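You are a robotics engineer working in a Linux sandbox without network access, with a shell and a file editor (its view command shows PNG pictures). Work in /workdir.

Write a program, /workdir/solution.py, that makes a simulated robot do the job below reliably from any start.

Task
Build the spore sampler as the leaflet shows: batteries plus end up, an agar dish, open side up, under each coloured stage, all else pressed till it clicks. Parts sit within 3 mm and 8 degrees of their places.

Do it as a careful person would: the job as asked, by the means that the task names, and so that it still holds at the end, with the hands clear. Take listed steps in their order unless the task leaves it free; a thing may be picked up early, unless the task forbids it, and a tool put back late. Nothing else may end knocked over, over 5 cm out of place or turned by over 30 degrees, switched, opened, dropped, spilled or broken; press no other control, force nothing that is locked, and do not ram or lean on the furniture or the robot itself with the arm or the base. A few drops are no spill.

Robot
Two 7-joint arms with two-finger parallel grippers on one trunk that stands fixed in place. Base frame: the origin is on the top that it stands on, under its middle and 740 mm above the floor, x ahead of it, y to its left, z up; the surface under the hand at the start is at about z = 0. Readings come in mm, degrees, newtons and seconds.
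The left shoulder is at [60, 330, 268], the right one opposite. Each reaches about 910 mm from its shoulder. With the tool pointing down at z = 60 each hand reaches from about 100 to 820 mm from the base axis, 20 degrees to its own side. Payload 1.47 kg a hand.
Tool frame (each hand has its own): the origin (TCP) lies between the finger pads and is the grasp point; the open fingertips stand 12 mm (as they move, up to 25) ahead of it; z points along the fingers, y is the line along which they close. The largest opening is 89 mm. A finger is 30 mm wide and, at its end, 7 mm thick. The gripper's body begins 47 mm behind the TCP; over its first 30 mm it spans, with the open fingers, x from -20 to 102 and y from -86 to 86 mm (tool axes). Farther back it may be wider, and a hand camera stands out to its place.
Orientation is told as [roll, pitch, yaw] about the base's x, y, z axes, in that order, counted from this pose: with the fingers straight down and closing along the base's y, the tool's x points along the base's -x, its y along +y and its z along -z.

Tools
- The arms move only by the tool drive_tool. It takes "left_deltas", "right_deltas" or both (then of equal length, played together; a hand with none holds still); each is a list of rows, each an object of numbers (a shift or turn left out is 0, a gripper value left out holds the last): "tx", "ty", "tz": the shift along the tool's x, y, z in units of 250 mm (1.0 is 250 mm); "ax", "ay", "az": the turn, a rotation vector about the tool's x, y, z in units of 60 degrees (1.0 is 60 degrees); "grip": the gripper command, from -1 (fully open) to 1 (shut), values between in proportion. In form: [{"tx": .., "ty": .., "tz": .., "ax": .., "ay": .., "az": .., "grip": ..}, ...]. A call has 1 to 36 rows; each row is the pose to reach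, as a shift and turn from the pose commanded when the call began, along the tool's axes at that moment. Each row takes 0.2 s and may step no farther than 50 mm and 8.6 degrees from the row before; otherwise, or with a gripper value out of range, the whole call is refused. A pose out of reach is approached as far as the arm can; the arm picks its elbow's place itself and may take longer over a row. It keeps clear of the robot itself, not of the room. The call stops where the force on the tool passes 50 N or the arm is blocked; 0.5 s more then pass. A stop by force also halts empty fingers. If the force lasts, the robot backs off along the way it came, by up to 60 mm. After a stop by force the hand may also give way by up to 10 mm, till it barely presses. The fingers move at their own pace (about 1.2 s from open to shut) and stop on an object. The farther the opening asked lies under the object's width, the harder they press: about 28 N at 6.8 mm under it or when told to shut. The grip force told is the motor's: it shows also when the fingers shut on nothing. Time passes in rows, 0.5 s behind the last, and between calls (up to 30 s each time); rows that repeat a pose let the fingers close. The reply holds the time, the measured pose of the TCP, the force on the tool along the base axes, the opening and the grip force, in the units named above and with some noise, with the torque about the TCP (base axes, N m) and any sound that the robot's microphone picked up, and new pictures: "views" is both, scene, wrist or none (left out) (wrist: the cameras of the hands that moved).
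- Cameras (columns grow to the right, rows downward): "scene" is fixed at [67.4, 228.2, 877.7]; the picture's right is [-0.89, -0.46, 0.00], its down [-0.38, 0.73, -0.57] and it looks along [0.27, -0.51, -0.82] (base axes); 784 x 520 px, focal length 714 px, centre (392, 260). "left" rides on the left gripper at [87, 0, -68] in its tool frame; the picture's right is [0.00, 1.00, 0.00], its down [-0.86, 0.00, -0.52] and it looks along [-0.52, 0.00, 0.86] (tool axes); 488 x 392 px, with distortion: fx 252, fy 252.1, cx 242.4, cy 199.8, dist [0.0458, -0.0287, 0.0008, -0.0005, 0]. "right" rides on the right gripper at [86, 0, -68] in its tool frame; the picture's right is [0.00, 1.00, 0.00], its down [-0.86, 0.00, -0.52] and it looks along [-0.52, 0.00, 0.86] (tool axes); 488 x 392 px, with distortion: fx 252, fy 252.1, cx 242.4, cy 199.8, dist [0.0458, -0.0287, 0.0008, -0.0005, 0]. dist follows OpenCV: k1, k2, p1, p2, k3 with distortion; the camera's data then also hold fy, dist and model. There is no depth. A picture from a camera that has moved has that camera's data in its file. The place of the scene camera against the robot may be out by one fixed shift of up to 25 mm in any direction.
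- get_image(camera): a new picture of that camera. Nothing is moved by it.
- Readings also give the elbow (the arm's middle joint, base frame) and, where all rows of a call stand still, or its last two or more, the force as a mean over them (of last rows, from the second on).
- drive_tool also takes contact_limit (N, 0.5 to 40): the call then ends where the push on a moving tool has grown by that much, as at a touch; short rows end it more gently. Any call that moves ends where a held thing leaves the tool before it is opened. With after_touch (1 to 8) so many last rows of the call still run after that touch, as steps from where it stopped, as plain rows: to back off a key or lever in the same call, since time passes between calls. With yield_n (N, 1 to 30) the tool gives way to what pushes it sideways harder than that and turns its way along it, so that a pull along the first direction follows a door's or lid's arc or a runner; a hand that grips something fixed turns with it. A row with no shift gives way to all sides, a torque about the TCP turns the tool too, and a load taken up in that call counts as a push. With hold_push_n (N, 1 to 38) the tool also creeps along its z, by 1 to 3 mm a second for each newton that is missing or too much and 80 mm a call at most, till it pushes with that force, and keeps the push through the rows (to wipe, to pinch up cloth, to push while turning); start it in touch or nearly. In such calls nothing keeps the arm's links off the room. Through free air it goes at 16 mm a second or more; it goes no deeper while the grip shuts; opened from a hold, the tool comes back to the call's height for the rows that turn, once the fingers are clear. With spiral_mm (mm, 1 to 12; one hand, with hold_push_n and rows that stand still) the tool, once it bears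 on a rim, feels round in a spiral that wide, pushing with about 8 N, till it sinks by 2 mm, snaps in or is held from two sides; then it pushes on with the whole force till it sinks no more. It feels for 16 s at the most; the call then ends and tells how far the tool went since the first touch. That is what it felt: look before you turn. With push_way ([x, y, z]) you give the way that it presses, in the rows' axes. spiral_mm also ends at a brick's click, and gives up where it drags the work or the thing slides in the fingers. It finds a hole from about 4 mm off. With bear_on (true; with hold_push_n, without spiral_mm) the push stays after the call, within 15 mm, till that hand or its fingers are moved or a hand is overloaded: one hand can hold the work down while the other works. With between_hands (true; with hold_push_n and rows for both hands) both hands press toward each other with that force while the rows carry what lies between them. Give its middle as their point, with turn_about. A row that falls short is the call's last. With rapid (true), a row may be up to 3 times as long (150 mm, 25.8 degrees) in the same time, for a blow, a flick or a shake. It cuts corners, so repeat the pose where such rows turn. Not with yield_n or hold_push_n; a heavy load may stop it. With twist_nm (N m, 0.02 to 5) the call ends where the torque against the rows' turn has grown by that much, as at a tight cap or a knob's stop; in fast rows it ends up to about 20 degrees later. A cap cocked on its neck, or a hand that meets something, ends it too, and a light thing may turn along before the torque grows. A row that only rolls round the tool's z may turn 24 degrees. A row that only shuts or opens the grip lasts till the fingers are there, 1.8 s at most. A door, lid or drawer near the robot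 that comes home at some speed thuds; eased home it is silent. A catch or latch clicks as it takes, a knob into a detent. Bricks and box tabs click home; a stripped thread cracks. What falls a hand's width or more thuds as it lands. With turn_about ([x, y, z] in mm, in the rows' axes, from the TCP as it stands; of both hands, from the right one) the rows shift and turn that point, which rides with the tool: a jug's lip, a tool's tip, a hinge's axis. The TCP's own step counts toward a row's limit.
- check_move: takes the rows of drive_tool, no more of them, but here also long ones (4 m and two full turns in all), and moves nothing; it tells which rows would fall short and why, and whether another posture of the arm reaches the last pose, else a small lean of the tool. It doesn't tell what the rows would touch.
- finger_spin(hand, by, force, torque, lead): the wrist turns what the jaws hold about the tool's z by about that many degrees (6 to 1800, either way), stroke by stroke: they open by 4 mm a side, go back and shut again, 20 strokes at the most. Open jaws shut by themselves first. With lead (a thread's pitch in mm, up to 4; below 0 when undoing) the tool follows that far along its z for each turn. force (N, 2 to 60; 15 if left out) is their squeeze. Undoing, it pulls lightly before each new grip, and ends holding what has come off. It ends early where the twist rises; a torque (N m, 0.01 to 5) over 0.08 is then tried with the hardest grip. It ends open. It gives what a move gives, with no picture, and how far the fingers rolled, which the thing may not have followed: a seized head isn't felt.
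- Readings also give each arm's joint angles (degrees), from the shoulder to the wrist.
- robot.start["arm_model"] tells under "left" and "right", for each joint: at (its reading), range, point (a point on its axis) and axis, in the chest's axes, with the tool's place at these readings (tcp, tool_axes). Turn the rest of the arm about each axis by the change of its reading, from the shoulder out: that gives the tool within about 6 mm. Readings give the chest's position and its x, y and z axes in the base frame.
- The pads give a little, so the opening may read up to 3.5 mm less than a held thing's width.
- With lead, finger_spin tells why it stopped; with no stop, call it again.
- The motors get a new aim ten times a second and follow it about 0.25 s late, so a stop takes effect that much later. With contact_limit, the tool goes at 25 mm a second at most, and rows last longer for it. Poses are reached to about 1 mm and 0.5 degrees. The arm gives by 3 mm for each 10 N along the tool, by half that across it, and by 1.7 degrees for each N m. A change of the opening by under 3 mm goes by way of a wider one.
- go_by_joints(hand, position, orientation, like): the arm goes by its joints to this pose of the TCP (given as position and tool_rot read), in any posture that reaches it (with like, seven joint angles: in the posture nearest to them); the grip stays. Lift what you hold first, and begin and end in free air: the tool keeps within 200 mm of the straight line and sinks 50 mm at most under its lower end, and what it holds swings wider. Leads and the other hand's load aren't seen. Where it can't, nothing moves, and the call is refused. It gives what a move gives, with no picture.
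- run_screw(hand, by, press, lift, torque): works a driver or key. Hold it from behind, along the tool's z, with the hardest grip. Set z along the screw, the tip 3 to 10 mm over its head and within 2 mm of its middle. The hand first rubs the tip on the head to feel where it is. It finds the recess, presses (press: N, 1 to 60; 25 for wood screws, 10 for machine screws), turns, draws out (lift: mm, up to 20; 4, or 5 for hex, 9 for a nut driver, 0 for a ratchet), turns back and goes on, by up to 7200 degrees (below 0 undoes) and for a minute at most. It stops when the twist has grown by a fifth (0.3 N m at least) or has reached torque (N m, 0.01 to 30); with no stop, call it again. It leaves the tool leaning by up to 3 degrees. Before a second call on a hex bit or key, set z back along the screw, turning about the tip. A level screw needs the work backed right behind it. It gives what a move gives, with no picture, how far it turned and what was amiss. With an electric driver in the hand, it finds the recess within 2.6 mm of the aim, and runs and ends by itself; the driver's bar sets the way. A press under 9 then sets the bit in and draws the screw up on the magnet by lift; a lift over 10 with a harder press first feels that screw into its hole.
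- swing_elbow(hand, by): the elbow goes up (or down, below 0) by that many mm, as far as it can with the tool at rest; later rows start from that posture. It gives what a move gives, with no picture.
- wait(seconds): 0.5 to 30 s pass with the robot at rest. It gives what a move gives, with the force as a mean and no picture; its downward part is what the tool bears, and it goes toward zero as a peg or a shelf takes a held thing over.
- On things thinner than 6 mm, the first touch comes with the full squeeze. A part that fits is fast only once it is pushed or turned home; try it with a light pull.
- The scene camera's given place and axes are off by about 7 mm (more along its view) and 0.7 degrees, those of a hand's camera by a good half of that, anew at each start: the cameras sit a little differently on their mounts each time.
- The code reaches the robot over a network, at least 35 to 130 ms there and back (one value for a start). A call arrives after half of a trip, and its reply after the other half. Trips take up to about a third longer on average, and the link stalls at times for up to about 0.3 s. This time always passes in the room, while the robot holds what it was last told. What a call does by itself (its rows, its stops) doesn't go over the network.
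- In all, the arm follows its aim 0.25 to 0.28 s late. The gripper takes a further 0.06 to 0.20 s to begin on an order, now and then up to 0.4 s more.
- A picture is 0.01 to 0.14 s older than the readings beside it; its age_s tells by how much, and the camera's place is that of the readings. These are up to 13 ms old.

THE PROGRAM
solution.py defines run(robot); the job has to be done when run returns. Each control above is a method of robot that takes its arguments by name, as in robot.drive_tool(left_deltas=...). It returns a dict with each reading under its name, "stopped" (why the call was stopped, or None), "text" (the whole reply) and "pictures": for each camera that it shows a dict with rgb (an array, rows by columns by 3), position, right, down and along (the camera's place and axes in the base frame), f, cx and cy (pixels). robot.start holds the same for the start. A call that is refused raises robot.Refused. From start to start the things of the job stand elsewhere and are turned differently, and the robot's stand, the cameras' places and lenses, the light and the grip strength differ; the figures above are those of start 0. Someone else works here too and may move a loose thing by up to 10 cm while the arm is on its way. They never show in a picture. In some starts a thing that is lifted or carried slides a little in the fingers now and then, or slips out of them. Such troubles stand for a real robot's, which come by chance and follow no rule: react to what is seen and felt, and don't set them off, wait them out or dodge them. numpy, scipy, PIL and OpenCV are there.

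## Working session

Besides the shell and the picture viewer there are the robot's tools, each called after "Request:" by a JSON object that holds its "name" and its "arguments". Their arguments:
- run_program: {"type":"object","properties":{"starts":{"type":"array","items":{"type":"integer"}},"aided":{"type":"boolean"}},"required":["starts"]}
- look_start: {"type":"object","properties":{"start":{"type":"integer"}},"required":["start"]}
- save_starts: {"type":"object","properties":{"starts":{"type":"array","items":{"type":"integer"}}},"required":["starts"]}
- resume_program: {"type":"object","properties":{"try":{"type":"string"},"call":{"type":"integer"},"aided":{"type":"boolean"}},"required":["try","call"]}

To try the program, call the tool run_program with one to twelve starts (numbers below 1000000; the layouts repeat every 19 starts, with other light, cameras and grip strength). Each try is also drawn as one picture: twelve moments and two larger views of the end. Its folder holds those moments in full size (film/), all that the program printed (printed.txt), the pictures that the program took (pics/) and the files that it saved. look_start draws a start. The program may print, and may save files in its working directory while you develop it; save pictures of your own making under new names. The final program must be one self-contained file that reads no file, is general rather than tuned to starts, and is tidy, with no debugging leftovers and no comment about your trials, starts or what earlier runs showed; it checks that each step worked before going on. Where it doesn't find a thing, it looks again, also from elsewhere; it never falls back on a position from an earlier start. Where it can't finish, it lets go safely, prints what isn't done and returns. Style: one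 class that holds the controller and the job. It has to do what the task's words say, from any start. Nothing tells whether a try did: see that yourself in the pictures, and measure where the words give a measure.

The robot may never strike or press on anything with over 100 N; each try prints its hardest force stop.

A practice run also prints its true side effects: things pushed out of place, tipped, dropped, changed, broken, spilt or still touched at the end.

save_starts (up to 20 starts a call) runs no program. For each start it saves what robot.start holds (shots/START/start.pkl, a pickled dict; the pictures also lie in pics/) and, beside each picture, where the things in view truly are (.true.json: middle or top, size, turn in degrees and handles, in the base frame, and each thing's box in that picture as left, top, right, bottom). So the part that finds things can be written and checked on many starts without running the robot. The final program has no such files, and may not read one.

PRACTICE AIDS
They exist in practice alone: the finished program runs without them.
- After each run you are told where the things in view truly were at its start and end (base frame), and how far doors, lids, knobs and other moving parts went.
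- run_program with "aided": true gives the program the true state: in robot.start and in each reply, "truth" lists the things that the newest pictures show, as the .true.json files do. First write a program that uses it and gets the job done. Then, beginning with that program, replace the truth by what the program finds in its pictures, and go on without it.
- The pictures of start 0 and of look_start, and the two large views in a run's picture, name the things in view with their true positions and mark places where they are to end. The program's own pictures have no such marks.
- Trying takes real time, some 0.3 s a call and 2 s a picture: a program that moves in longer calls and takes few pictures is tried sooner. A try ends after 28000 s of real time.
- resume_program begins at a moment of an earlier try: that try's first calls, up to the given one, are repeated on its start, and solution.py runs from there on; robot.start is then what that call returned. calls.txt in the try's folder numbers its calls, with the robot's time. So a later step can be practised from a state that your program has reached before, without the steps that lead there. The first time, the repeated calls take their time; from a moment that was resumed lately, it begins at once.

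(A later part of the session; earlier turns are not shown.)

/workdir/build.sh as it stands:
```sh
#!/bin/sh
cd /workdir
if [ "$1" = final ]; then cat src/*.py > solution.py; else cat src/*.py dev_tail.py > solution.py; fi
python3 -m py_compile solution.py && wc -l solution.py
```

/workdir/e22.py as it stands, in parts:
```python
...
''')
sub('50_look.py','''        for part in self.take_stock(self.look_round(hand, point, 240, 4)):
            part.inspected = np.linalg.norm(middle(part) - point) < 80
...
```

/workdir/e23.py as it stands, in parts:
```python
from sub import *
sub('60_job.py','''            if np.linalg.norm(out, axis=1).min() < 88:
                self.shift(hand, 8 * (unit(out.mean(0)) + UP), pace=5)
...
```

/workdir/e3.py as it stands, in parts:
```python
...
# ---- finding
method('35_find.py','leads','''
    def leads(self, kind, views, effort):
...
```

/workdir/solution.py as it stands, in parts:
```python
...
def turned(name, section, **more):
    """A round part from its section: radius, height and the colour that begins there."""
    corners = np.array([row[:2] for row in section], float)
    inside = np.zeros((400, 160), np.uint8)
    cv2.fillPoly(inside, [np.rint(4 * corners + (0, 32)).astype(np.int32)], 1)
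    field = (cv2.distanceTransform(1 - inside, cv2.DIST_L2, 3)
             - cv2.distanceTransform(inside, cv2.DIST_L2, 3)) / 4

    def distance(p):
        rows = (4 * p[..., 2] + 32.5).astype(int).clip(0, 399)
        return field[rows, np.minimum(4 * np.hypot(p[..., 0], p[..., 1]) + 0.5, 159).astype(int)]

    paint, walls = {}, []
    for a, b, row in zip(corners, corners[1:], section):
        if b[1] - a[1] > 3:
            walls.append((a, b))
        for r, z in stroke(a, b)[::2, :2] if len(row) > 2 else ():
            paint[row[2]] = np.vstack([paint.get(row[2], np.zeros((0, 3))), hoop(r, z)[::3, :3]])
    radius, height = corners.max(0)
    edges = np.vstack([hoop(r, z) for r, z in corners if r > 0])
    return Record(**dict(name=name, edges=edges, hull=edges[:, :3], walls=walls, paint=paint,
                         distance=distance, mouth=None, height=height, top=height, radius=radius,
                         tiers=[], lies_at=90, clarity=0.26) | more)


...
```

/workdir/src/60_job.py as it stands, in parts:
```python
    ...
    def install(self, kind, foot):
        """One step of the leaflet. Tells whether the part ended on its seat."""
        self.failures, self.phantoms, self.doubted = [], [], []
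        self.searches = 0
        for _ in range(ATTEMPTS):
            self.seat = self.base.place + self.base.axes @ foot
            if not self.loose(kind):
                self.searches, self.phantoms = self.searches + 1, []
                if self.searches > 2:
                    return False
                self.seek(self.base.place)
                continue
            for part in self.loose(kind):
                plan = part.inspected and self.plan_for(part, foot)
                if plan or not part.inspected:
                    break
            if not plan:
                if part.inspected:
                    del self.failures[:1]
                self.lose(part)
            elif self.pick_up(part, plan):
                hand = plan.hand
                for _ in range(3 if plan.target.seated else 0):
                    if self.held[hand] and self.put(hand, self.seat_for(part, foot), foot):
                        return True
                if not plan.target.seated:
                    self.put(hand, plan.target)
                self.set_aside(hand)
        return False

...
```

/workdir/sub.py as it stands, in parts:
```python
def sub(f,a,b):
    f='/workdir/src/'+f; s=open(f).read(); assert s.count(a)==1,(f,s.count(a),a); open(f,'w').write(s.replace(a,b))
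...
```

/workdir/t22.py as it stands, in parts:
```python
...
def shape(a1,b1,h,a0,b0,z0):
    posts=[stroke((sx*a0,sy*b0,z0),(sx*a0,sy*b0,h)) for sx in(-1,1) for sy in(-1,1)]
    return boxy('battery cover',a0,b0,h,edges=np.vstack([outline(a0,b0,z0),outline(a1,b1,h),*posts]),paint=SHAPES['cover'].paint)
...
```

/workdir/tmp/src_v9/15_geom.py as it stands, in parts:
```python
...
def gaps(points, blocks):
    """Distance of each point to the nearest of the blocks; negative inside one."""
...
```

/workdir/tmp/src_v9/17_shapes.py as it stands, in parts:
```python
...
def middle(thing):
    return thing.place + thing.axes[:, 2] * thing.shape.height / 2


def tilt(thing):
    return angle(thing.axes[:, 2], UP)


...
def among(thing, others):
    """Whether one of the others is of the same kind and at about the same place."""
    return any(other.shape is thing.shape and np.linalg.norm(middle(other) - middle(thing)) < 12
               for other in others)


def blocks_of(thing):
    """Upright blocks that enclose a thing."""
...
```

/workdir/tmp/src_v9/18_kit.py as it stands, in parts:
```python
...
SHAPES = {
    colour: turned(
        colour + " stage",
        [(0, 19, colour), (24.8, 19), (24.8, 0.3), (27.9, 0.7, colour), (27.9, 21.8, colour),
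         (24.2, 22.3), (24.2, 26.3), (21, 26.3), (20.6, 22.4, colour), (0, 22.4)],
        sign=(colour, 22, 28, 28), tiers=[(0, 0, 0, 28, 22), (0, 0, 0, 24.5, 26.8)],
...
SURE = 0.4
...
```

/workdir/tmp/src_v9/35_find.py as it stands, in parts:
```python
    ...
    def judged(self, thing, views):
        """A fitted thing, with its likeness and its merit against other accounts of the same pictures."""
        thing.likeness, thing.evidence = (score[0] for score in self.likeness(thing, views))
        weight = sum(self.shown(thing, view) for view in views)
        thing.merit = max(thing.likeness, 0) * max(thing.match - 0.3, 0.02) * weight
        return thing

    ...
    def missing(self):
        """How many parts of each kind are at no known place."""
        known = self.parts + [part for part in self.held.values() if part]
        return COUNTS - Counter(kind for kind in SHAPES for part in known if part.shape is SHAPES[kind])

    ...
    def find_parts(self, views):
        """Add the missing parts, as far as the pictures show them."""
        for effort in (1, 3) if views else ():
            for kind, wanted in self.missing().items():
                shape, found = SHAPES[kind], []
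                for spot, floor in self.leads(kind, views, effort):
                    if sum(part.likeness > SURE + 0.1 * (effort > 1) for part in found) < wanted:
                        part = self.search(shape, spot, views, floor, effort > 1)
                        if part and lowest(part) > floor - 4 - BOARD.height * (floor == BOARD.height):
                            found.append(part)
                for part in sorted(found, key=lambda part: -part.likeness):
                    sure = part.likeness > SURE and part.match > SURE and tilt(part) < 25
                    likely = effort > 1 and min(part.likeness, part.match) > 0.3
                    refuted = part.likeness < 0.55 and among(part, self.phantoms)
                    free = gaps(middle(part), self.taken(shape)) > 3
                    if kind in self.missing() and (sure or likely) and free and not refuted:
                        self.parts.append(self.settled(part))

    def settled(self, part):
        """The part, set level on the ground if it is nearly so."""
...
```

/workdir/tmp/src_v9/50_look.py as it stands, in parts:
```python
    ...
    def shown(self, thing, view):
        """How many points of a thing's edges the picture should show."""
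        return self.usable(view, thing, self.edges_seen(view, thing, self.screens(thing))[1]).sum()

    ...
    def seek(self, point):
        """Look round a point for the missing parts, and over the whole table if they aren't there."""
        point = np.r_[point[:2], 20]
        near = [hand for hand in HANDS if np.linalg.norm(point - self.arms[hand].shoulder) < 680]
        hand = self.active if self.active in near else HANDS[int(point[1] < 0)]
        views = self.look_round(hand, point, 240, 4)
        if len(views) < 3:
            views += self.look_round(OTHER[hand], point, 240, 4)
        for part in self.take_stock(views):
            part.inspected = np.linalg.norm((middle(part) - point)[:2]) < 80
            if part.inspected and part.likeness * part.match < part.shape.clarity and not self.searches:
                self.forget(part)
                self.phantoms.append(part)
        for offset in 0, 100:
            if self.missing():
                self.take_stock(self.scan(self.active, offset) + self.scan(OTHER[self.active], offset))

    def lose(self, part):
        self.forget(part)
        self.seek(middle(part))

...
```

```bash
cd /workdir && cat > e24.py <<'E'
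from sub import *
sub('35_find.py','''                for part in sorted(found, key=lambda part: -part.likeness):
                    sure = part.likeness > SURE and part.match > SURE and tilt(part) < 25
                    likely = effort > 1 and min(part.likeness, part.match) > 0.3
                    refuted = part.likeness < 0.55 and among(part, self.phantoms)
                    free = gaps(middle(part), self.taken(shape)) > 3
                    if kind in self.missing() and (sure or likely) and free and not refuted:
                        self.parts.append(self.settled(part))
''','''                self.admit(kind, found, effort > 1)

    def admit(self, kind, found, lenient):
        """Take the clearest of these finds for real; of those at one place, only one."""
        taken = self.taken(SHAPES[kind])
        for part in sorted(found, key=lambda part: -part.clarity):
            score = min(part.likeness, part.match)
            likely = score > 0.3 if lenient else score > SURE and tilt(part) < 25
            refuted = part.clarity < part.shape.clarity + 0.07 and among(part, self.phantoms)
            if likely and gaps(middle(part), taken) > 3:
                taken = np.vstack([taken, blocks_of(part)])
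                if kind in self.missing() and not refuted:
                    self.parts.append(self.settled(part))
''')
sub('35_find.py','''        weight = sum(self.shown(thing, view) for view in views)
''','''        thing.clarity = thing.likeness * thing.match
        weight = sum(self.shown(thing, view) for view in views)
''')
sub('50_look.py','''            if part.inspected and part.likeness * part.match < part.shape.clarity and not self.searches:
''','''            if part.inspected and tilt(part) > 1 and part.clarity < part.shape.clarity and not self.searches:
''')
sub('60_job.py','''                if part.inspected:
                    del self.failures[:1]
                self.lose(part)
''','''                if part.inspected and self.failures:
                    del self.failures[0]
                elif part.inspected:
                    self.phantoms.append(part)
                self.lose(part)
''')
E
python3 e24.py; cat t15.py; (OMP_NUM_THREADS=1 python3 t15.py 0 1 2 3 4 5 6 7 8 9 > tmp/t15a.txt 2>&1 &); OMP_NUM_THREADS=1 python3 t15.py 10 11 12 13 14 15 16 17 18 > tmp/t15b.txt 2>&1; sleep 20; cut -c1-160 tmp/t15a.txt tmp/t15b.txt | head -70; cat x5.py
```

```text
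from off import *
cal=pickle.load(open('tmp/cal.pkl','rb'))
def kind(n):
    for k in SHAPES:
        if k in n.split() and not (k=='battery' and 'cover' in n): return k
Ls=[int(a) for a in sys.argv[1:]]
for L,f in sets().items():
    if Ls and L not in Ls: continue
    S,V,T=load(f); t=[t for t in T if 'base' in t['name']][0]
    S.mount=cal[L]
    S.base=S.fit(thing_at(BASE,np.r_[t['centre'][:2],t['foot_top_z'][0]],turn(UP,t['yaw'])),V,[2,2,1,0,0,2])
    t0=time.time(); S.find_fixtures(V); S.find_parts(V)
    o='L%d %ds parts %d'%(L,time.time()-t0,len(S.parts))
    for p in S.parts:
        k=kind(p.shape.name+' x') or ('battery' if p.shape.name=='battery' else 'cover'); tt=[t for t in T if kind(t['name'])==k]
        d=[np.linalg.norm(middle(p)-t['centre']) for t in tt]
        bad=tt and (min(d)>3.5 or abs(tilt(p)-tt[np.argmin(d)]['tilt'])>8)
        if bad or p.likeness<0.4 or p.match<0.45: o+=' | %s l%.2f m%.2f'%(k,p.likeness,p.match)+('[!%.0fmm tilt %.0f/%s @%s]'%(min(d),tilt(p),tt[np.argmin(d)]['tilt'],tt[np.argmin(d)]['centre']) if bad else '')
    print(o,flush=True)
    pickle.dump([(p.shape.name,p.place,p.axes) for p in S.parts],open('tmp/parts%d.pkl'%L,'wb'))
L0 9s parts 16
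L1 13s parts 16
L2 13s parts 16 | battery l0.40 m0.69
L3 9s parts 16
L4 18s parts 16 | battery l0.36 m0.91 | meter l0.39 m0.94
L5 11s parts 16 | cover l0.56 m0.58[!5mm tilt 8/7 @[156.0, -32.0, 16.0]]
L6 12s parts 16 | meter l0.38 m0.85
L7 7s parts 16
L8 7s parts 16
L10 9s parts 16
L11 13s parts 16 | battery l0.40 m0.76
L12 8s parts 16
L13 12s parts 16
L14 9s parts 16
L15 7s parts 16
L16 7s parts 16
L17 7s parts 16
L18 12s parts 16 | battery l0.36 m0.70

# stress: a short job in which every kind of part is dropped once
STEPS[:]=STEPS[:4]+[("purple",(-5,0,46)),("cone",(-5,0,68)),("cap",(-5,0,96.3)),STEPS[-1]]
SHAPES["cone"].clicks=SHAPES["cap"].clicks=False
_bring=Dev.bring
def bring(s,hand,target,foot):
    if not hasattr(s,'messed'): s.messed=set(); s.rng=np.random.default_rng(int(abs(s.base.place[1]*1000)))
    name=target.shape.name
    if foot and name not in s.messed:
        s.messed.add(name); spots=s.free_spots(s.in_room(hand)); w=s.held[hand].width
        for k in range(40):
            spot=spots[s.rng.integers(len(spots))].place
            R=tool_axes(s.rng.uniform(0,360),s.rng.uniform(-75,75))
            if angle((R@s.held[hand].axes)[:,2],UP)<55-k: continue
            p=spot+UP*s.rng.uniform(120,150)-R@middle(s.held[hand])
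            if s.is_free(hand,p,R,w) and s.travel(hand,p,R): break
        if s.holding(hand):
            s.say('DROP',name,'tilt %.0f'%tilt(s.in_room(hand)),_r(middle(s.in_room(hand))),brief=False)
            s.set_opening(hand,min(w+25,88)); s.set_opening(hand,0); s.holding(hand)
        return None
    return _bring(s,hand,target,foot)
Dev.bring=bring; Dev.limit=1800
```

```bash
cd /workdir && sed -i 's/shape\.clarity/shape.least_clarity/; s/, clarity=0\./, least_clarity=0./' src/*.py && grep -n "least_clarity" src/*.py | cut -c1-150; ./build.sh; cat x5.py >> solution.py
```

```text
src/17_shapes.py:49:                         tiers=[], lies_at=90, least_clarity=0.26) | more)
src/17_shapes.py:62:                         height=height, top=height, radius=0, tiers=[], lies_at=90, least_clarity=0.3) | more)
src/18_kit.py:48:        grips=[(20, 28.3, 40), (56, 2.5, 12)], lead=5, clicks=True, lies_at=123.5, least_clarity=0.18),
src/35_find.py:214:            refuted = part.clarity < part.shape.least_clarity + 0.07 and among(part, self.phantoms)
src/50_look.py:101:            if part.inspected and tilt(part) > 1 and part.clarity < part.shape.least_clarity and not self.searches:
1833 solution.py
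```

Request:
{"name": "run_program", "arguments": {"starts": [40,43,46,49,52,55,57,60], "aided": true}}

```text
start 40: the program ran to its end; ended at 1081 s after 821 calls; force stops 0; side effects: none; picture: runs/042_start40/film.png
truly, at the start (base frame, mm): sampler base middle [393.0, -80.0, 35.0], turned -90.0 degrees; agar dish middle [493.0, -213.0, 17.0], turned -157.0 degrees; agar dish middle [494.0, -305.0, 17.0], turned 31.0 degrees; agar dish middle [157.0, -78.0, 8.0], turned -65.0 degrees; agar dish middle [302.0, -75.0, 17.0], turned 19.0 degrees; agar dish middle [127.0, -252.0, 8.0], turned -121.0 degrees; sampler battery middle [334.0, -339.0, 34.0], turned 29.0 degrees; sampler battery middle [418.0, -253.0, 34.0], turned -40.0 degrees; purple jet stage middle [364.0, 116.0, 23.0], turned 136.0 degrees; blue jet stage middle [468.0, 205.0, 23.0], turned -90.0 degrees; green jet stage middle [483.0, 115.0, 23.0], turned -90.0 degrees; yellow jet stage middle [253.0, -8.0, 23.0], turned 178.0 degrees; red jet stage middle [212.0, 194.0, 23.0], turned -116.0 degrees; inlet cone middle [177.0, 110.0, 27.0], turned -84.0 degrees; dust cap middle [479.0, -34.0, 17.0], turned -66.0 degrees; flow meter middle [475.0, -112.0, 47.0], turned -107.0 degrees
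truly, at the end (base frame, mm): sampler base middle [393.0, -80.0, 35.0], turned -90.0 degrees; agar dish middle [494.0, -305.0, 17.0], turned 31.0 degrees; agar dish middle [157.0, -78.0, 8.0], turned -65.0 degrees; agar dish middle [302.0, 108.0, 17.0], turned -122.0 degrees; agar dish middle [127.0, -252.0, 8.0], turned -121.0 degrees; purple jet stage middle [393.0, -75.0, 69.0], turned -124.0 degrees; blue jet stage middle [468.0, 205.0, 23.0], turned -90.0 degrees; green jet stage middle [483.0, 115.0, 23.0], turned -90.0 degrees; yellow jet stage middle [253.0, -8.0, 23.0], turned 178.0 degrees; red jet stage middle [212.0, 194.0, 23.0], turned -116.0 degrees; inlet cone middle [393.0, -75.0, 97.0], turned -119.0 degrees; dust cap middle [393.0, -76.0, 114.0], turned -43.0 degrees; flow meter middle [393.0, -6.0, 80.0], turned -21.0 degrees; battery cover middle [393.0, -146.0, 66.0], turned 90.0 degrees
The spore sampler is built.
821 1081s END t 1081 net 3 pops 0
76 136s   EV thud | None w 51.0
78 139s seek [313.6, -186.4, 141.2] {'battery': 1}
87 154s   found [29, 32] battery [289.6, -159.7, 21.8] tilt 90.6 like 0.51 match 0.74 ERR[-0.4, 0.2, -0.4] tilt90 cpu 4
87 154s plan battery [289.6, -159.7, 21.8] tilt 91 left cost 15.8 lean 90/1 w 50 open 62 seat False cpu 0.8
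115 196s plan battery [212.4, -200.9, 21.9] tilt 90 left cost 20.7 lean 45/45 w 26 open 38 seat False cpu 0.4
131 212s GO refused left [241.9, -304.8, 129.0] it found no way there; nothing 
t 1081 calls 821 pics 181 cpu 53 net 3 pops 0

start 43: the program ran to its end; ended at 1806 s after 999 calls; force stops 0; side effects: sp dish0 on the floor; picture: runs/042_start43/film.png
truly, at the start (base frame, mm): sampler base middle [394.0, -87.0, 35.0], turned -166.0 degrees; agar dish middle [328.0, 25.0, 17.0], turned -32.0 degrees; agar dish middle [374.0, -238.0, 17.0], turned -36.0 degrees; agar dish middle [385.0, -307.0, 17.0], turned 129.0 degrees; agar dish middle [302.0, -363.0, 12.0], turned -171.0 degrees; agar dish middle [173.0, -257.0, 12.0], turned 146.0 degrees; sampler battery middle [313.0, -251.0, 34.0], turned 178.0 degrees; sampler battery middle [571.0, -301.0, 13.0], turned -99.0 degrees; purple jet stage middle [417.0, 81.0, 23.0], turned 40.0 degrees; blue jet stage middle [505.0, 246.0, 23.0], turned 85.0 degrees; green jet stage middle [483.0, 165.0, 23.0], turned -90.0 degrees; yellow jet stage middle [383.0, 174.0, 23.0], turned -33.0 degrees; red jet stage middle [178.0, 55.0, 20.0], turned -159.0 degrees; inlet cone middle [218.0, 156.0, 29.0], turned -109.0 degrees; dust cap middle [215.0, -186.0, 17.0], turned 45.0 degrees; flow meter middle [307.0, 96.0, 47.0], turned -144.0 degrees
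truly, at the end (base frame, mm): sampler base middle [394.0, -87.0, 35.0], turned -166.0 degrees; agar dish middle [385.0, -307.0, 17.0], turned 129.0 degrees; agar dish middle [302.0, -364.0, 12.0], turned -171.0 degrees; agar dish middle [172.0, -257.0, 12.0], turned 146.0 degrees; purple jet stage middle [399.0, -86.0, 69.0], turned -170.0 degrees; blue jet stage middle [505.0, 246.0, 23.0], turned 85.0 degrees; green jet stage middle [483.0, 165.0, 23.0], turned -90.0 degrees; yellow jet stage middle [383.0, 174.0, 23.0], turned -33.0 degrees; red jet stage middle [178.0, 55.0, 20.0], turned -160.0 degrees; inlet cone middle [399.0, -87.0, 97.0], turned -95.0 degrees; dust cap middle [398.0, -86.0, 114.0], turned 77.0 degrees; flow meter middle [286.0, 172.0, 19.0], turned 159.0 degrees; battery cover middle [330.0, -103.0, 66.0], turned -166.0 degrees
78 153s   EV thud | None w 50.7
80 155s seek [274.8, 177.9, 140.3] {'battery': 1}
89 171s   found [29, 32] battery [315.6, 192.8, 9.0] tilt 0.0 like 0.52 match 0.88 ERR[-0.4, -1.2, -0.1] tilt0 cpu 0
89 171s seek [570.7, -302.1, 12.9] {'battery': 1}
100 189s   found [33, 36] battery [546.3, -298.6, 14.1] tilt 91.3 like 0.56 match 0.75 ERR[-0.1, -1.2, 0.6] tilt90 cpu 1
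100 189s plan battery [546.3, -298.6, 14.1] tilt 91 right cost 23.0 lean 60/32 w 26 open 38 seat False cpu 0.5
186 304s seek [155.
t 1806 calls 999 pics 347 cpu 204 net 2 pops 0

start 46: the program ran to its end; ended at 1125 s after 760 calls; force stops 0; side effects: none; picture: runs/042_start46/film.png
truly, at the start (base frame, mm): sampler base middle [393.0, -280.0, 35.0], turned -90.0 degrees; agar dish middle [486.0, -278.0, 17.0], turned 42.0 degrees; agar dish middle [478.0, -352.0, 17.0], turned 170.0 degrees; agar dish middle [202.0, -336.0, 17.0], turned 163.0 degrees; agar dish middle [292.0, -393.0, 17.0], turned -113.0 degrees; agar dish middle [180.0, -222.0, 14.0], turned -97.0 degrees; sampler battery middle [111.0, -453.0, 25.0], turned -163.0 degrees; sampler battery middle [413.0, -544.0, 34.0], turned -106.0 degrees; purple jet stage middle [403.0, -97.0, 23.0], turned 9.0 degrees; blue jet stage middle [588.0, -15.0, 14.0], turned 164.0 degrees; green jet stage middle [432.0, -11.0, 23.0], turned -89.0 degrees; yellow jet stage middle [233.0, -38.0, 23.0], turned 33.0 degrees; red jet stage middle [319.0, -70.0, 23.0], turned -5.0 degrees; inlet cone middle [196.0, -133.0, 29.0], turned -65.0 degrees; dust cap middle [300.0, -167.0, 17.0], turned 8.0 degrees; flow meter middle [309.0, -251.0, 47.0], turned 140.0 degrees
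truly, at the end (base frame, mm): sampler base middle [393.0, -280.0, 35.0], turned -90.0 degrees; agar dish middle [436.0, -533.0, 17.0], turned 65.0 degrees; agar dish middle [202.0, -336.0, 17.0], turned 163.0 degrees; agar dish middle [292.0, -393.0, 17.0], turned -113.0 degrees; agar dish middle [179.0, -222.0, 14.0], turned -97.0 degrees; purple jet stage middle [393.0, -275.0, 69.0], turned -64.0 degrees; blue jet stage middle [588.0, -15.0, 14.0], turned 164.0 degrees; green jet stage middle [432.0, -11.0, 23.0], turned -88.0 degrees; yellow jet stage middle [233.0, -38.0, 23.0], turned 33.0 degrees; red jet stage middle [311.0, -67.0, 23.0], turned -3.0 degrees; inlet cone middle [393.0, -275.0, 97.0], turned 169.0 degrees; dust cap middle [393.0, -275.0, 114.0], turned -146.0 degrees; flow meter middle [393.0, -206.0, 80.0], turned 101.0 degrees; battery cover middle [393.0, -346.0, 66.0], turned 90.0 degrees
The spore sampler is built.
760 1125s END t 1125 net 3 pops 0
78 149s   EV thud | None w 50.4
80 152s seek [358.1, -527.4, 144.0] {'battery': 1}
89 165s   found [28, 31] battery [359.8, -589.4, 21.9] tilt 102.8 like 0.62 match 0.80 ERR[0.4, 0.4, -1.6] tilt104 cpu 5
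89 165s seek [359.4, -613.6, 16.4] {'battery': 1}
97 179s   found [32, 35] battery [359.7, -589.3, 23.2] tilt 104.3 like 0.52 match 0.69 ERR[0.3, 0.6, -1.0] tilt104 cpu 3
97 179s plan battery [359.7, -589.3, 23.2] tilt 104 right cost 32.7 lean 60/45 w 26 open 38 seat False cpu 0.8
112 200s   EV 
t 1125 calls 760 pics 185 cpu 70 net 3 pops 0

start 49: the program ran to its end; ended at 1205 s after 750 calls; force stops 0; side effects: none; picture: runs/042_start49/film.png
truly, at the start (base frame, mm): sampler base middle [393.0, -80.0, 35.0], turned -90.0 degrees; agar dish middle [491.0, -165.0, 17.0], turned 43.0 degrees; agar dish middle [195.0, -208.0, 17.0], turned -54.0 degrees; agar dish middle [387.0, -335.0, 17.0], turned -43.0 degrees; agar dish middle [173.0, -281.0, 12.0], turned -45.0 degrees; agar dish middle [297.0, -98.0, 17.0], turned -71.0 degrees; sampler battery middle [148.0, -43.0, 25.0], turned -125.0 degrees; sampler battery middle [572.0, -340.0, 25.0], turned -10.0 degrees; purple jet stage middle [378.0, 81.0, 23.0], turned -49.0 degrees; blue jet stage middle [468.0, 205.0, 23.0], turned -90.0 degrees; green jet stage middle [544.0, 182.0, 19.0], turned -101.0 degrees; yellow jet stage middle [390.0, 201.0, 23.0], turned 23.0 degrees; red jet stage middle [283.0, 129.0, 23.0], turned -13.0 degrees; inlet cone middle [179.0, 164.0, 27.0], turned -62.0 degrees; dust cap middle [299.0, -225.0, 17.0], turned 144.0 degrees; flow meter middle [203.0, -19.0, 47.0], turned -10.0 degrees
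truly, at the end (base frame, mm): sampler base middle [393.0, -80.0, 35.0], turned -90.0 degrees; agar dish middle [195.0, -208.0, 17.0], turned -54.0 degrees; agar dish middle [387.0, -335.0, 17.0], turned -43.0 degrees; agar dish middle [172.0, -281.0, 12.0], turned -45.0 degrees; agar dish middle [219.0, -265.0, 17.0], turned 77.0 degrees; purple jet stage middle [393.0, -75.0, 69.0], turned 39.0 degrees; blue jet stage middle [468.0, 205.0, 23.0], turned -90.0 degrees; green jet stage middle [545.0, 182.0, 19.0], turned -101.0 degrees; yellow jet stage middle [390.0, 201.0, 23.0], turned 23.0 degrees; red jet stage middle [283.0, 129.0, 23.0], turned -13.0 degrees; inlet cone middle [314.0, -52.0, 28.0], turned 48.0 degrees; dust cap middle [299.0, -225.0, 17.0], turned 144.0 degrees; flow meter middle [203.0, -19.0, 47.0], turned -10.0 degrees; battery cover middle [393.0, -146.0, 66.0], turned 90.0 degrees
Not fitted: inlet cone, dust cap, flow meter
750 1205s END t 1205 net 2 pops 0
77 142s   EV thud | None w 17.9
78 143s   EV None | stopped in row 3 (right hand): the held thing left the tool; the commanded pose is now the measured one w 0.2
79 144s seek [248.8, 18.5, 126.8] {'battery': 1}
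88 157s   found [29, 32] battery [244.4, -37.6, 21.8] tilt 90.9 like 0.48 match 0.87 ERR[0.0, -1.2, -0.5] tilt90 cpu 6
88 157s plan battery [244.4, -37.6, 21.8] tilt 91 left cost 22.2 lean 45/46 w 26 open 38 seat False cpu 0.4
185 283s seek [265.2, -434.9, 15.4] {'cover': 1}
195 298s   fo
t 1205 calls 750 pics 225 cpu 252 net 2 pops 0

start 52: the program ran to its end; ended at 577 s after 342 calls; force stops 0; side effects: none; picture: runs/042_start52/film.png
truly, at the start (base frame, mm): sampler base middle [393.0, -80.0, 35.0], turned -90.0 degrees; agar dish middle [252.0, -234.0, 17.0], turned -7.0 degrees; agar dish middle [542.0, -366.0, 13.0], turned -13.0 degrees; agar dish middle [411.0, -296.0, 17.0], turned -18.0 degrees; agar dish middle [297.0, -107.0, 17.0], turned -9.0 degrees; agar dish middle [155.0, -185.0, 8.0], turned -132.0 degrees; sampler battery middle [295.0, -167.0, 34.0], turned 6.0 degrees; sampler battery middle [328.0, -364.0, 34.0], turned -17.0 degrees; purple jet stage middle [303.0, 79.0, 23.0], turned -122.0 degrees; blue jet stage middle [468.0, 205.0, 23.0], turned -90.0 degrees; green jet stage middle [483.0, 115.0, 23.0], turned -90.0 degrees; yellow jet stage middle [211.0, 171.0, 23.0], turned 5.0 degrees; red jet stage middle [292.0, 168.0, 23.0], turned -123.0 degrees; inlet cone middle [203.0, -101.0, 29.0], turned 74.0 degrees; dust cap middle [179.0, 30.0, 13.0], turned -96.0 degrees; flow meter middle [246.0, -164.0, 47.0], turned 12.0 degrees
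truly, at the end (base frame, mm): sampler base middle [393.0, -80.0, 35.0], turned -90.0 degrees; agar dish middle [252.0, -234.0, 17.0], turned -7.0 degrees; agar dish middle [542.0, -366.0, 13.0], turned -12.0 degrees; agar dish middle [411.0, -296.0, 17.0], turned -18.0 degrees; agar dish middle [297.0, -107.0, 17.0], turned -9.0 degrees; agar dish middle [155.0, -185.0, 8.0], turned -132.0 degrees; sampler battery middle [410.0, 46.0, 22.0], turned 146.0 degrees; sampler battery middle [409.0, -146.0, 46.0], turned -18.0 degrees; purple jet stage middle [301.0, 79.0, 23.0], turned -123.0 degrees; blue jet stage middle [468.0, 205.0, 23.0], turned -90.0 degrees; green jet stage middle [483.0, 115.0, 23.0], turned -90.0 degrees; yellow jet stage middle [211.0, 171.0, 23.0], turned 5.0 degrees; red jet stage middle [292.0, 168.0, 23.0], turned -124.0 degrees; inlet cone middle [203.0, -101.0, 29.0], turned 74.0 degrees; dust cap middle [179.0, 30.0, 13.0], turned -96.0 degrees; flow meter middle [246.0, -164.0, 47.0], turned 12.0 degrees
Not fitted: battery, battery cover, agar dish, purple stage, inlet cone, dust cap, flow meter
342 577s END t 577 net 0 pops 0
77 135s   EV thud | None w 50.9
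79 138s seek [400.5, 144.7, 113.0] {'battery': 1}
88 151s   found [29, 32] battery [423.9, 67.2, 22.0] tilt 90.4 like 0.58 match 0.84 ERR[-0.0, 0.6, -0.2] tilt90 cpu 3
88 151s seek [410.0, 46.6, 21.8] {'battery': 1}
96 168s   found [33, 36] battery [424.0, 67.0, 21.2] tilt 90.0 like 0.53 match 0.79 ERR[-0.0, 0.5, -0.8] tilt90 cpu 6
96 168s plan battery [424.0, 67.0, 21.2] tilt 90 right cost 33.9 lean 79/25 w 26 open 33 seat False cpu 1.2
110 194s seek [409.7, 45.3
t 577 calls 342 pics 145 cpu 147 net 0 pops 0

start 55: the program ran to its end; ended at 1801 s after 1252 calls; force stops 0; side effects: none; picture: runs/042_start55/film.png
truly, at the start (base frame, mm): sampler base middle [393.0, -130.0, 35.0], turned -90.0 degrees; agar dish middle [264.0, -278.0, 17.0], turned 77.0 degrees; agar dish middle [249.0, -489.0, 8.0], turned 133.0 degrees; agar dish middle [485.0, -64.0, 17.0], turned 61.0 degrees; agar dish middle [304.0, -192.0, 17.0], turned 101.0 degrees; agar dish middle [205.0, -148.0, 17.0], turned 100.0 degrees; sampler battery middle [130.0, -226.0, 25.0], turned 47.0 degrees; sampler battery middle [363.0, -426.0, 34.0], turned 33.0 degrees; purple jet stage middle [563.0, 132.0, 14.0], turned 178.0 degrees; blue jet stage middle [468.0, 155.0, 23.0], turned -90.0 degrees; green jet stage middle [479.0, 47.0, 23.0], turned -109.0 degrees; yellow jet stage middle [315.0, 97.0, 23.0], turned 170.0 degrees; red jet stage middle [190.0, 111.0, 23.0], turned 81.0 degrees; inlet cone middle [191.0, -70.0, 29.0], turned 115.0 degrees; dust cap middle [174.0, 8.0, 8.0], turned -62.0 degrees; flow meter middle [211.0, -238.0, 47.0], turned -119.0 degrees
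truly, at the end (base frame, mm): sampler base middle [393.0, -130.0, 35.0], turned -90.0 degrees; agar dish middle [264.0, -278.0, 17.0], turned 77.0 degrees; agar dish middle [389.0, 42.0, 17.0], turned 51.0 degrees; agar dish middle [205.0, -148.0, 17.0], turned 100.0 degrees; purple jet stage middle [393.0, -125.0, 69.0], turned -66.0 degrees; blue jet stage middle [468.0, 155.0, 23.0], turned -90.0 degrees; green jet stage middle [479.0, 47.0, 23.0], turned -109.0 degrees; yellow jet stage middle [315.0, 97.0, 23.0], turned 170.0 degrees; red jet stage middle [190.0, 111.0, 23.0], turned 81.0 degrees; inlet cone middle [393.0, -125.0, 97.0], turned 61.0 degrees; dust cap middle [393.0, -125.0, 114.0], turned 73.0 degrees; flow meter middle [393.0, -56.0, 80.0], turned -84.0 degrees; battery cover middle [393.0, -196.0, 66.0], turned 90.0 degrees; spore sampler parts board middle [358.0, -130.0, 13.0], turned -90.0 degrees; spore sampler leaflet middle [629.0, -130.0, 133.0], turned -90.0 degrees; yellow t-shirt middle [358.0, 294.0, 27.0]
61 109s survey base [392.6, -130.7, 8.7] yaw -90 match 0.97 missing {} cpu 15
77 142s GO refused right [469.1, -282.0, 170.3] it found no way there; nothing moved
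78 142s GO refused right [457.3, -283.3, 170.3] it found no way there; nothing moved
79 142s GO refused right [457.3, -283.3, 170.3] it found no way there; nothing moved
84 153s   EV thud | None w 50.6
86 156s seek [430.7, -329.7, 140.8] {'battery': 1}
95 167s   found [29, 32] battery [462.1, -278.8, 21.7] tilt 90.7 like 0.66 match 0.8
t 1801 calls 1251 pics 291 cpu 145 net 3 pops 0

start 57: the program ran to its end; ended at 1105 s after 781 calls; force stops 0; side effects: none; picture: runs/042_start57/film.png
truly, at the start (base frame, mm): sampler base middle [415.0, -246.0, 35.0], turned 105.0 degrees; agar dish middle [304.0, -667.0, 8.0], turned -94.0 degrees; agar dish middle [277.0, -560.0, 17.0], turned -68.0 degrees; agar dish middle [271.0, -448.0, 17.0], turned 136.0 degrees; agar dish middle [134.0, -471.0, 8.0], turned 177.0 degrees; agar dish middle [421.0, -553.0, 17.0], turned 146.0 degrees; sampler battery middle [422.0, -484.0, 34.0], turned 113.0 degrees; sampler battery middle [201.0, -633.0, 25.0], turned 164.0 degrees; purple jet stage middle [207.0, -122.0, 23.0], turned 20.0 degrees; blue jet stage middle [563.0, 0.0, 14.0], turned -13.0 degrees; green jet stage middle [483.0, -85.0, 23.0], turned -90.0 degrees; yellow jet stage middle [378.0, 5.0, 23.0], turned -90.0 degrees; red jet stage middle [294.0, -77.0, 23.0], turned 59.0 degrees; inlet cone middle [276.0, -213.0, 29.0], turned -127.0 degrees; dust cap middle [446.0, -415.0, 17.0], turned 3.0 degrees; flow meter middle [205.0, -41.0, 47.0], turned -154.0 degrees
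truly, at the end (base frame, mm): sampler base middle [415.0, -246.0, 35.0], turned 105.0 degrees; agar dish middle [304.0, -667.0, 8.0], turned -94.0 degrees; agar dish middle [277.0, -560.0, 17.0], turned -69.0 degrees; agar dish middle [134.0, -471.0, 8.0], turned 177.0 degrees; agar dish middle [421.0, -553.0, 17.0], turned 146.0 degrees; purple jet stage middle [416.0, -251.0, 69.0], turned -72.0 degrees; blue jet stage middle [563.0, 0.0, 14.0], turned -13.0 degrees; green jet stage middle [483.0, -85.0, 23.0], turned -90.0 degrees; yellow jet stage middle [378.0, 5.0, 23.0], turned -90.0 degrees; red jet stage middle [294.0, -77.0, 23.0], turned 59.0 degrees; inlet cone middle [416.0, -251.0, 97.0], turned 129.0 degrees; dust cap middle [416.0, -251.0, 114.0], turned -129.0 degrees; flow meter middle [434.0, -318.0, 80.0], turned 154.0 degrees; battery cover middle [398.0, -182.0, 66.0], turned -75.0 degrees
The spore sampler is built.
781 1105s END t 1105 net 3 pops 0
78 143s   EV thud | None w 50.9
80 146s seek [339.5, -349.4, 135.2] {'battery': 1}
89 159s   gone [28, 29, 30, 31] agar dish [270.8, -447.5, 9.0] tilt 0.0 like 0.67 match 0.77 ERR[11.8, 19.5, -0.5] tilt0
89 159s   found [28, 31] agar dish [258.2, -466.8, 9.0] tilt 0.0 like 0.78 match 0.92 ERR[-0.8, 0.2, -0.5] tilt0 cpu 5
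89 159s   found [28, 31] battery [304.7, -394.9, 21.3] tilt 90.1 like 0.63 match 0.92 ERR[-0.1, 0.7, -0.7] tilt90 cpu 5
89 159s seek [286.9, -412.3, 21.3] {'battery': 1}
97 174s
t 1105 calls 781 pics 183 cpu 51 net 3 pops 0

start 60: the program ran to its end; ended at 867 s after 603 calls; force stops 0; side effects: none; picture: runs/042_start60/film.png
truly, at the start (base frame, mm): sampler base middle [393.0, 20.0, 35.0], turned -90.0 degrees; agar dish middle [296.0, -174.0, 17.0], turned 6.0 degrees; agar dish middle [288.0, -111.0, 17.0], turned 89.0 degrees; agar dish middle [165.0, -244.0, 8.0], turned -160.0 degrees; agar dish middle [243.0, -237.0, 17.0], turned -44.0 degrees; agar dish middle [129.0, 63.0, 8.0], turned 178.0 degrees; sampler battery middle [504.0, 98.0, 34.0], turned 168.0 degrees; sampler battery middle [381.0, -150.0, 34.0], turned -109.0 degrees; purple jet stage middle [402.0, 195.0, 23.0], turned -18.0 degrees; blue jet stage middle [272.0, 173.0, 23.0], turned 24.0 degrees; green jet stage middle [483.0, 215.0, 23.0], turned -90.0 degrees; yellow jet stage middle [172.0, 187.0, 19.0], turned -68.0 degrees; red jet stage middle [391.0, 304.0, 23.0], turned 159.0 degrees; inlet cone middle [552.0, 307.0, 25.0], turned 163.0 degrees; dust cap middle [241.0, -30.0, 17.0], turned -121.0 degrees; flow meter middle [295.0, 39.0, 47.0], turned -15.0 degrees
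truly, at the end (base frame, mm): sampler base middle [393.0, 20.0, 35.0], turned -90.0 degrees; agar dish middle [296.0, -175.0, 17.0], turned 7.0 degrees; agar dish middle [165.0, -244.0, 8.0], turned -160.0 degrees; agar dish middle [243.0, -237.0, 17.0], turned -44.0 degrees; agar dish middle [129.0, 63.0, 8.0], turned 178.0 degrees; purple jet stage middle [393.0, 25.0, 69.0], turned -7.0 degrees; blue jet stage middle [270.0, 172.0, 23.0], turned 23.0 degrees; green jet stage middle [483.0, 215.0, 23.0], turned -90.0 degrees; yellow jet stage middle [172.0, 187.0, 19.0], turned -68.0 degrees; red jet stage middle [391.0, 307.0, 23.0], turned 157.0 degrees; inlet cone middle [393.0, 25.0, 97.0], turned -93.0 degrees; dust cap middle [393.0, 25.0, 114.0], turned -12.0 degrees; flow meter middle [393.0, 94.0, 80.0], turned -50.0 degrees; battery cover middle [393.0, -46.0, 66.0], turned 90.0 degrees
The spore sampler is built.
603 867s END t 867 net 3 pops 0
103 204s GO refused left [411.5, -212.2, 180.0] it found no way there; nothing moved
105 206s GO refused left [411.5, -212.2, 163.6] it found no way there; nothing moved
107 207s GO refused left [411.5, -212.2, 163.6] it found no way there; nothing moved
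108 207s GO refused left [531.5, -212.2, 163.6] it found no way there; nothing moved
109 207s GO refused left [531.5, -212.2, 163.6] it found no way there; nothing moved
109 207s travel False left [281.8, -3.0, 180.0] -> [411.5, -212.2, 163.6] c
t 867 calls 603 pics 156 cpu 41 net 3 pops 0
```

```bash
cd /workdir && ls && cat build.sh && wc -l src/* && ls tries 2>/dev/null | tail -20
```

```text
__pycache__
ba0.py
build.sh
dev_collect.py
dev_tail.py
dims.py
e1.py
e10.py
e11.py
e12.py
e2.py
e20.py
e21.py
e22.py
e23.py
e24.py
e3.py
e4.py
e5.py
e6.py
e7.py
e8.py
e9.py
ev.sh
exp2_tail.py
exp3_tail.py
exp_tail.py
fitbase.py
lg.sh
lib0.py
mkres.py
mock.py
mont.py
off.py
pics
pv.py
rl.py
rp.py
runs
shots
solution.py
src
start0
sub.py
sv.sh
t1.py
t10.py
t11.py
t12.py
t13.py
t14.py
t15.py
t16.py
t17.py
t18.py
t2.py
t20.py
t21.py
t22.py
t23.py
t24.py
t25.py
t26.py
t27.py
t3.py
t30.py
t31.py
t32.py
t33.py
t34.py
t35.py
t36.py
t37.py
t38.py
t4.py
t40.py
t41.py
t42.py
t43.py
t44.py
t45.py
t46.py
t47.py
t5.py
t50.py
t51.py
t52.py
t53.py
t54.py
t6.py
t60.py
t61.py
t62.py
t63.py
t64.py
t65.py
t66.py
t67.py
t68.py
t69.py
t7.py
t70.py
t71.py
t72.py
t73.py
t74.py
t8.py
t80.py
t81.py
t82.py
t83.py
t84.py
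t85.py
t86.py
t87.py
t88.py
t89.py
t9.py
t90.py
t91.py
t92.py
t93.py
t94.py
tmp
tools_mont.py
vis0.py
x1.py
x2.py
x3.py
x4.py
x5.py
x6.py
x7.py
x8.py
x9.py
#!/bin/sh
cd /workdir
if [ "$1" = final ]; then cat src/*.py > solution.py; else cat src/*.py dev_tail.py > solution.py; fi
python3 -m py_compile solution.py && wc -l solution.py
   30 src/10_head.py
   73 src/15_geom.py
  148 src/17_shapes.py
   88 src/18_kit.py
  162 src/20_motion.py
  183 src/30_vision.py
  235 src/35_find.py
  180 src/40_plan.py
  236 src/50_look.py
  377 src/60_job.py
 1712 total
```

```bash
cd /workdir && diff -r tmp/src_v9 src; awk 'length>120 {print FILENAME": "FNR}' src/*
```

```text
diff -r tmp/src_v9/17_shapes.py src/17_shapes.py
49c49
<                          tiers=[], lies_at=90, clarity=0.26) | more)
---
>                          tiers=[], lies_at=90, least_clarity=0.26) | more)
62c62
<                          height=height, top=height, radius=0, tiers=[], lies_at=90, clarity=0.3) | more)
---
>                          height=height, top=height, radius=0, tiers=[], lies_at=90, least_clarity=0.3) | more)
diff -r tmp/src_v9/18_kit.py src/18_kit.py
48c48
<         grips=[(20, 28.3, 40), (56, 2.5, 12)], lead=5, clicks=True, lies_at=123.5, clarity=0.18),
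---
>         grips=[(20, 28.3, 40), (56, 2.5, 12)], lead=5, clicks=True, lies_at=123.5, least_clarity=0.18),
diff -r tmp/src_v9/35_find.py src/35_find.py
126a127
>         thing.clarity = thing.likeness * thing.match
205,211c206,218
<                 for part in sorted(found, key=lambda part: -part.likeness):
<                     sure = part.likeness > SURE and part.match > SURE and tilt(part) < 25
<                     likely = effort > 1 and min(part.likeness, part.match) > 0.3
<                     refuted = part.likeness < 0.55 and among(part, self.phantoms)
<                     free = gaps(middle(part), self.taken(shape)) > 3
<                     if kind in self.missing() and (sure or likely) and free and not refuted:
<                         self.parts.append(self.settled(part))
---
>                 self.admit(kind, found, effort > 1)
> 
>     def admit(self, kind, found, lenient):
>         """Take the clearest of these finds for real; of those at one place, only one."""
>         taken = self.taken(SHAPES[kind])
>         for part in sorted(found, key=lambda part: -part.clarity):
>             score = min(part.likeness, part.match)
>             likely = score > 0.3 if lenient else score > SURE and tilt(part) < 25
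>             refuted = part.clarity < part.shape.least_clarity + 0.07 and among(part, self.phantoms)
>             if likely and gaps(middle(part), taken) > 3:
>                 taken = np.vstack([taken, blocks_of(part)])
>                 if kind in self.missing() and not refuted:
>                     self.parts.append(self.settled(part))
diff -r tmp/src_v9/50_look.py src/50_look.py
101c101
<             if part.inspected and part.likeness * part.match < part.shape.clarity and not self.searches:
---
>             if part.inspected and tilt(part) > 1 and part.clarity < part.shape.least_clarity and not self.searches:
diff -r tmp/src_v9/60_job.py src/60_job.py
342,343c342,345
<                 if part.inspected:
<                     del self.failures[:1]
---
>                 if part.inspected and self.failures:
>                     del self.failures[0]
>                 elif part.inspected:
>                     self.phantoms.append(part)
```

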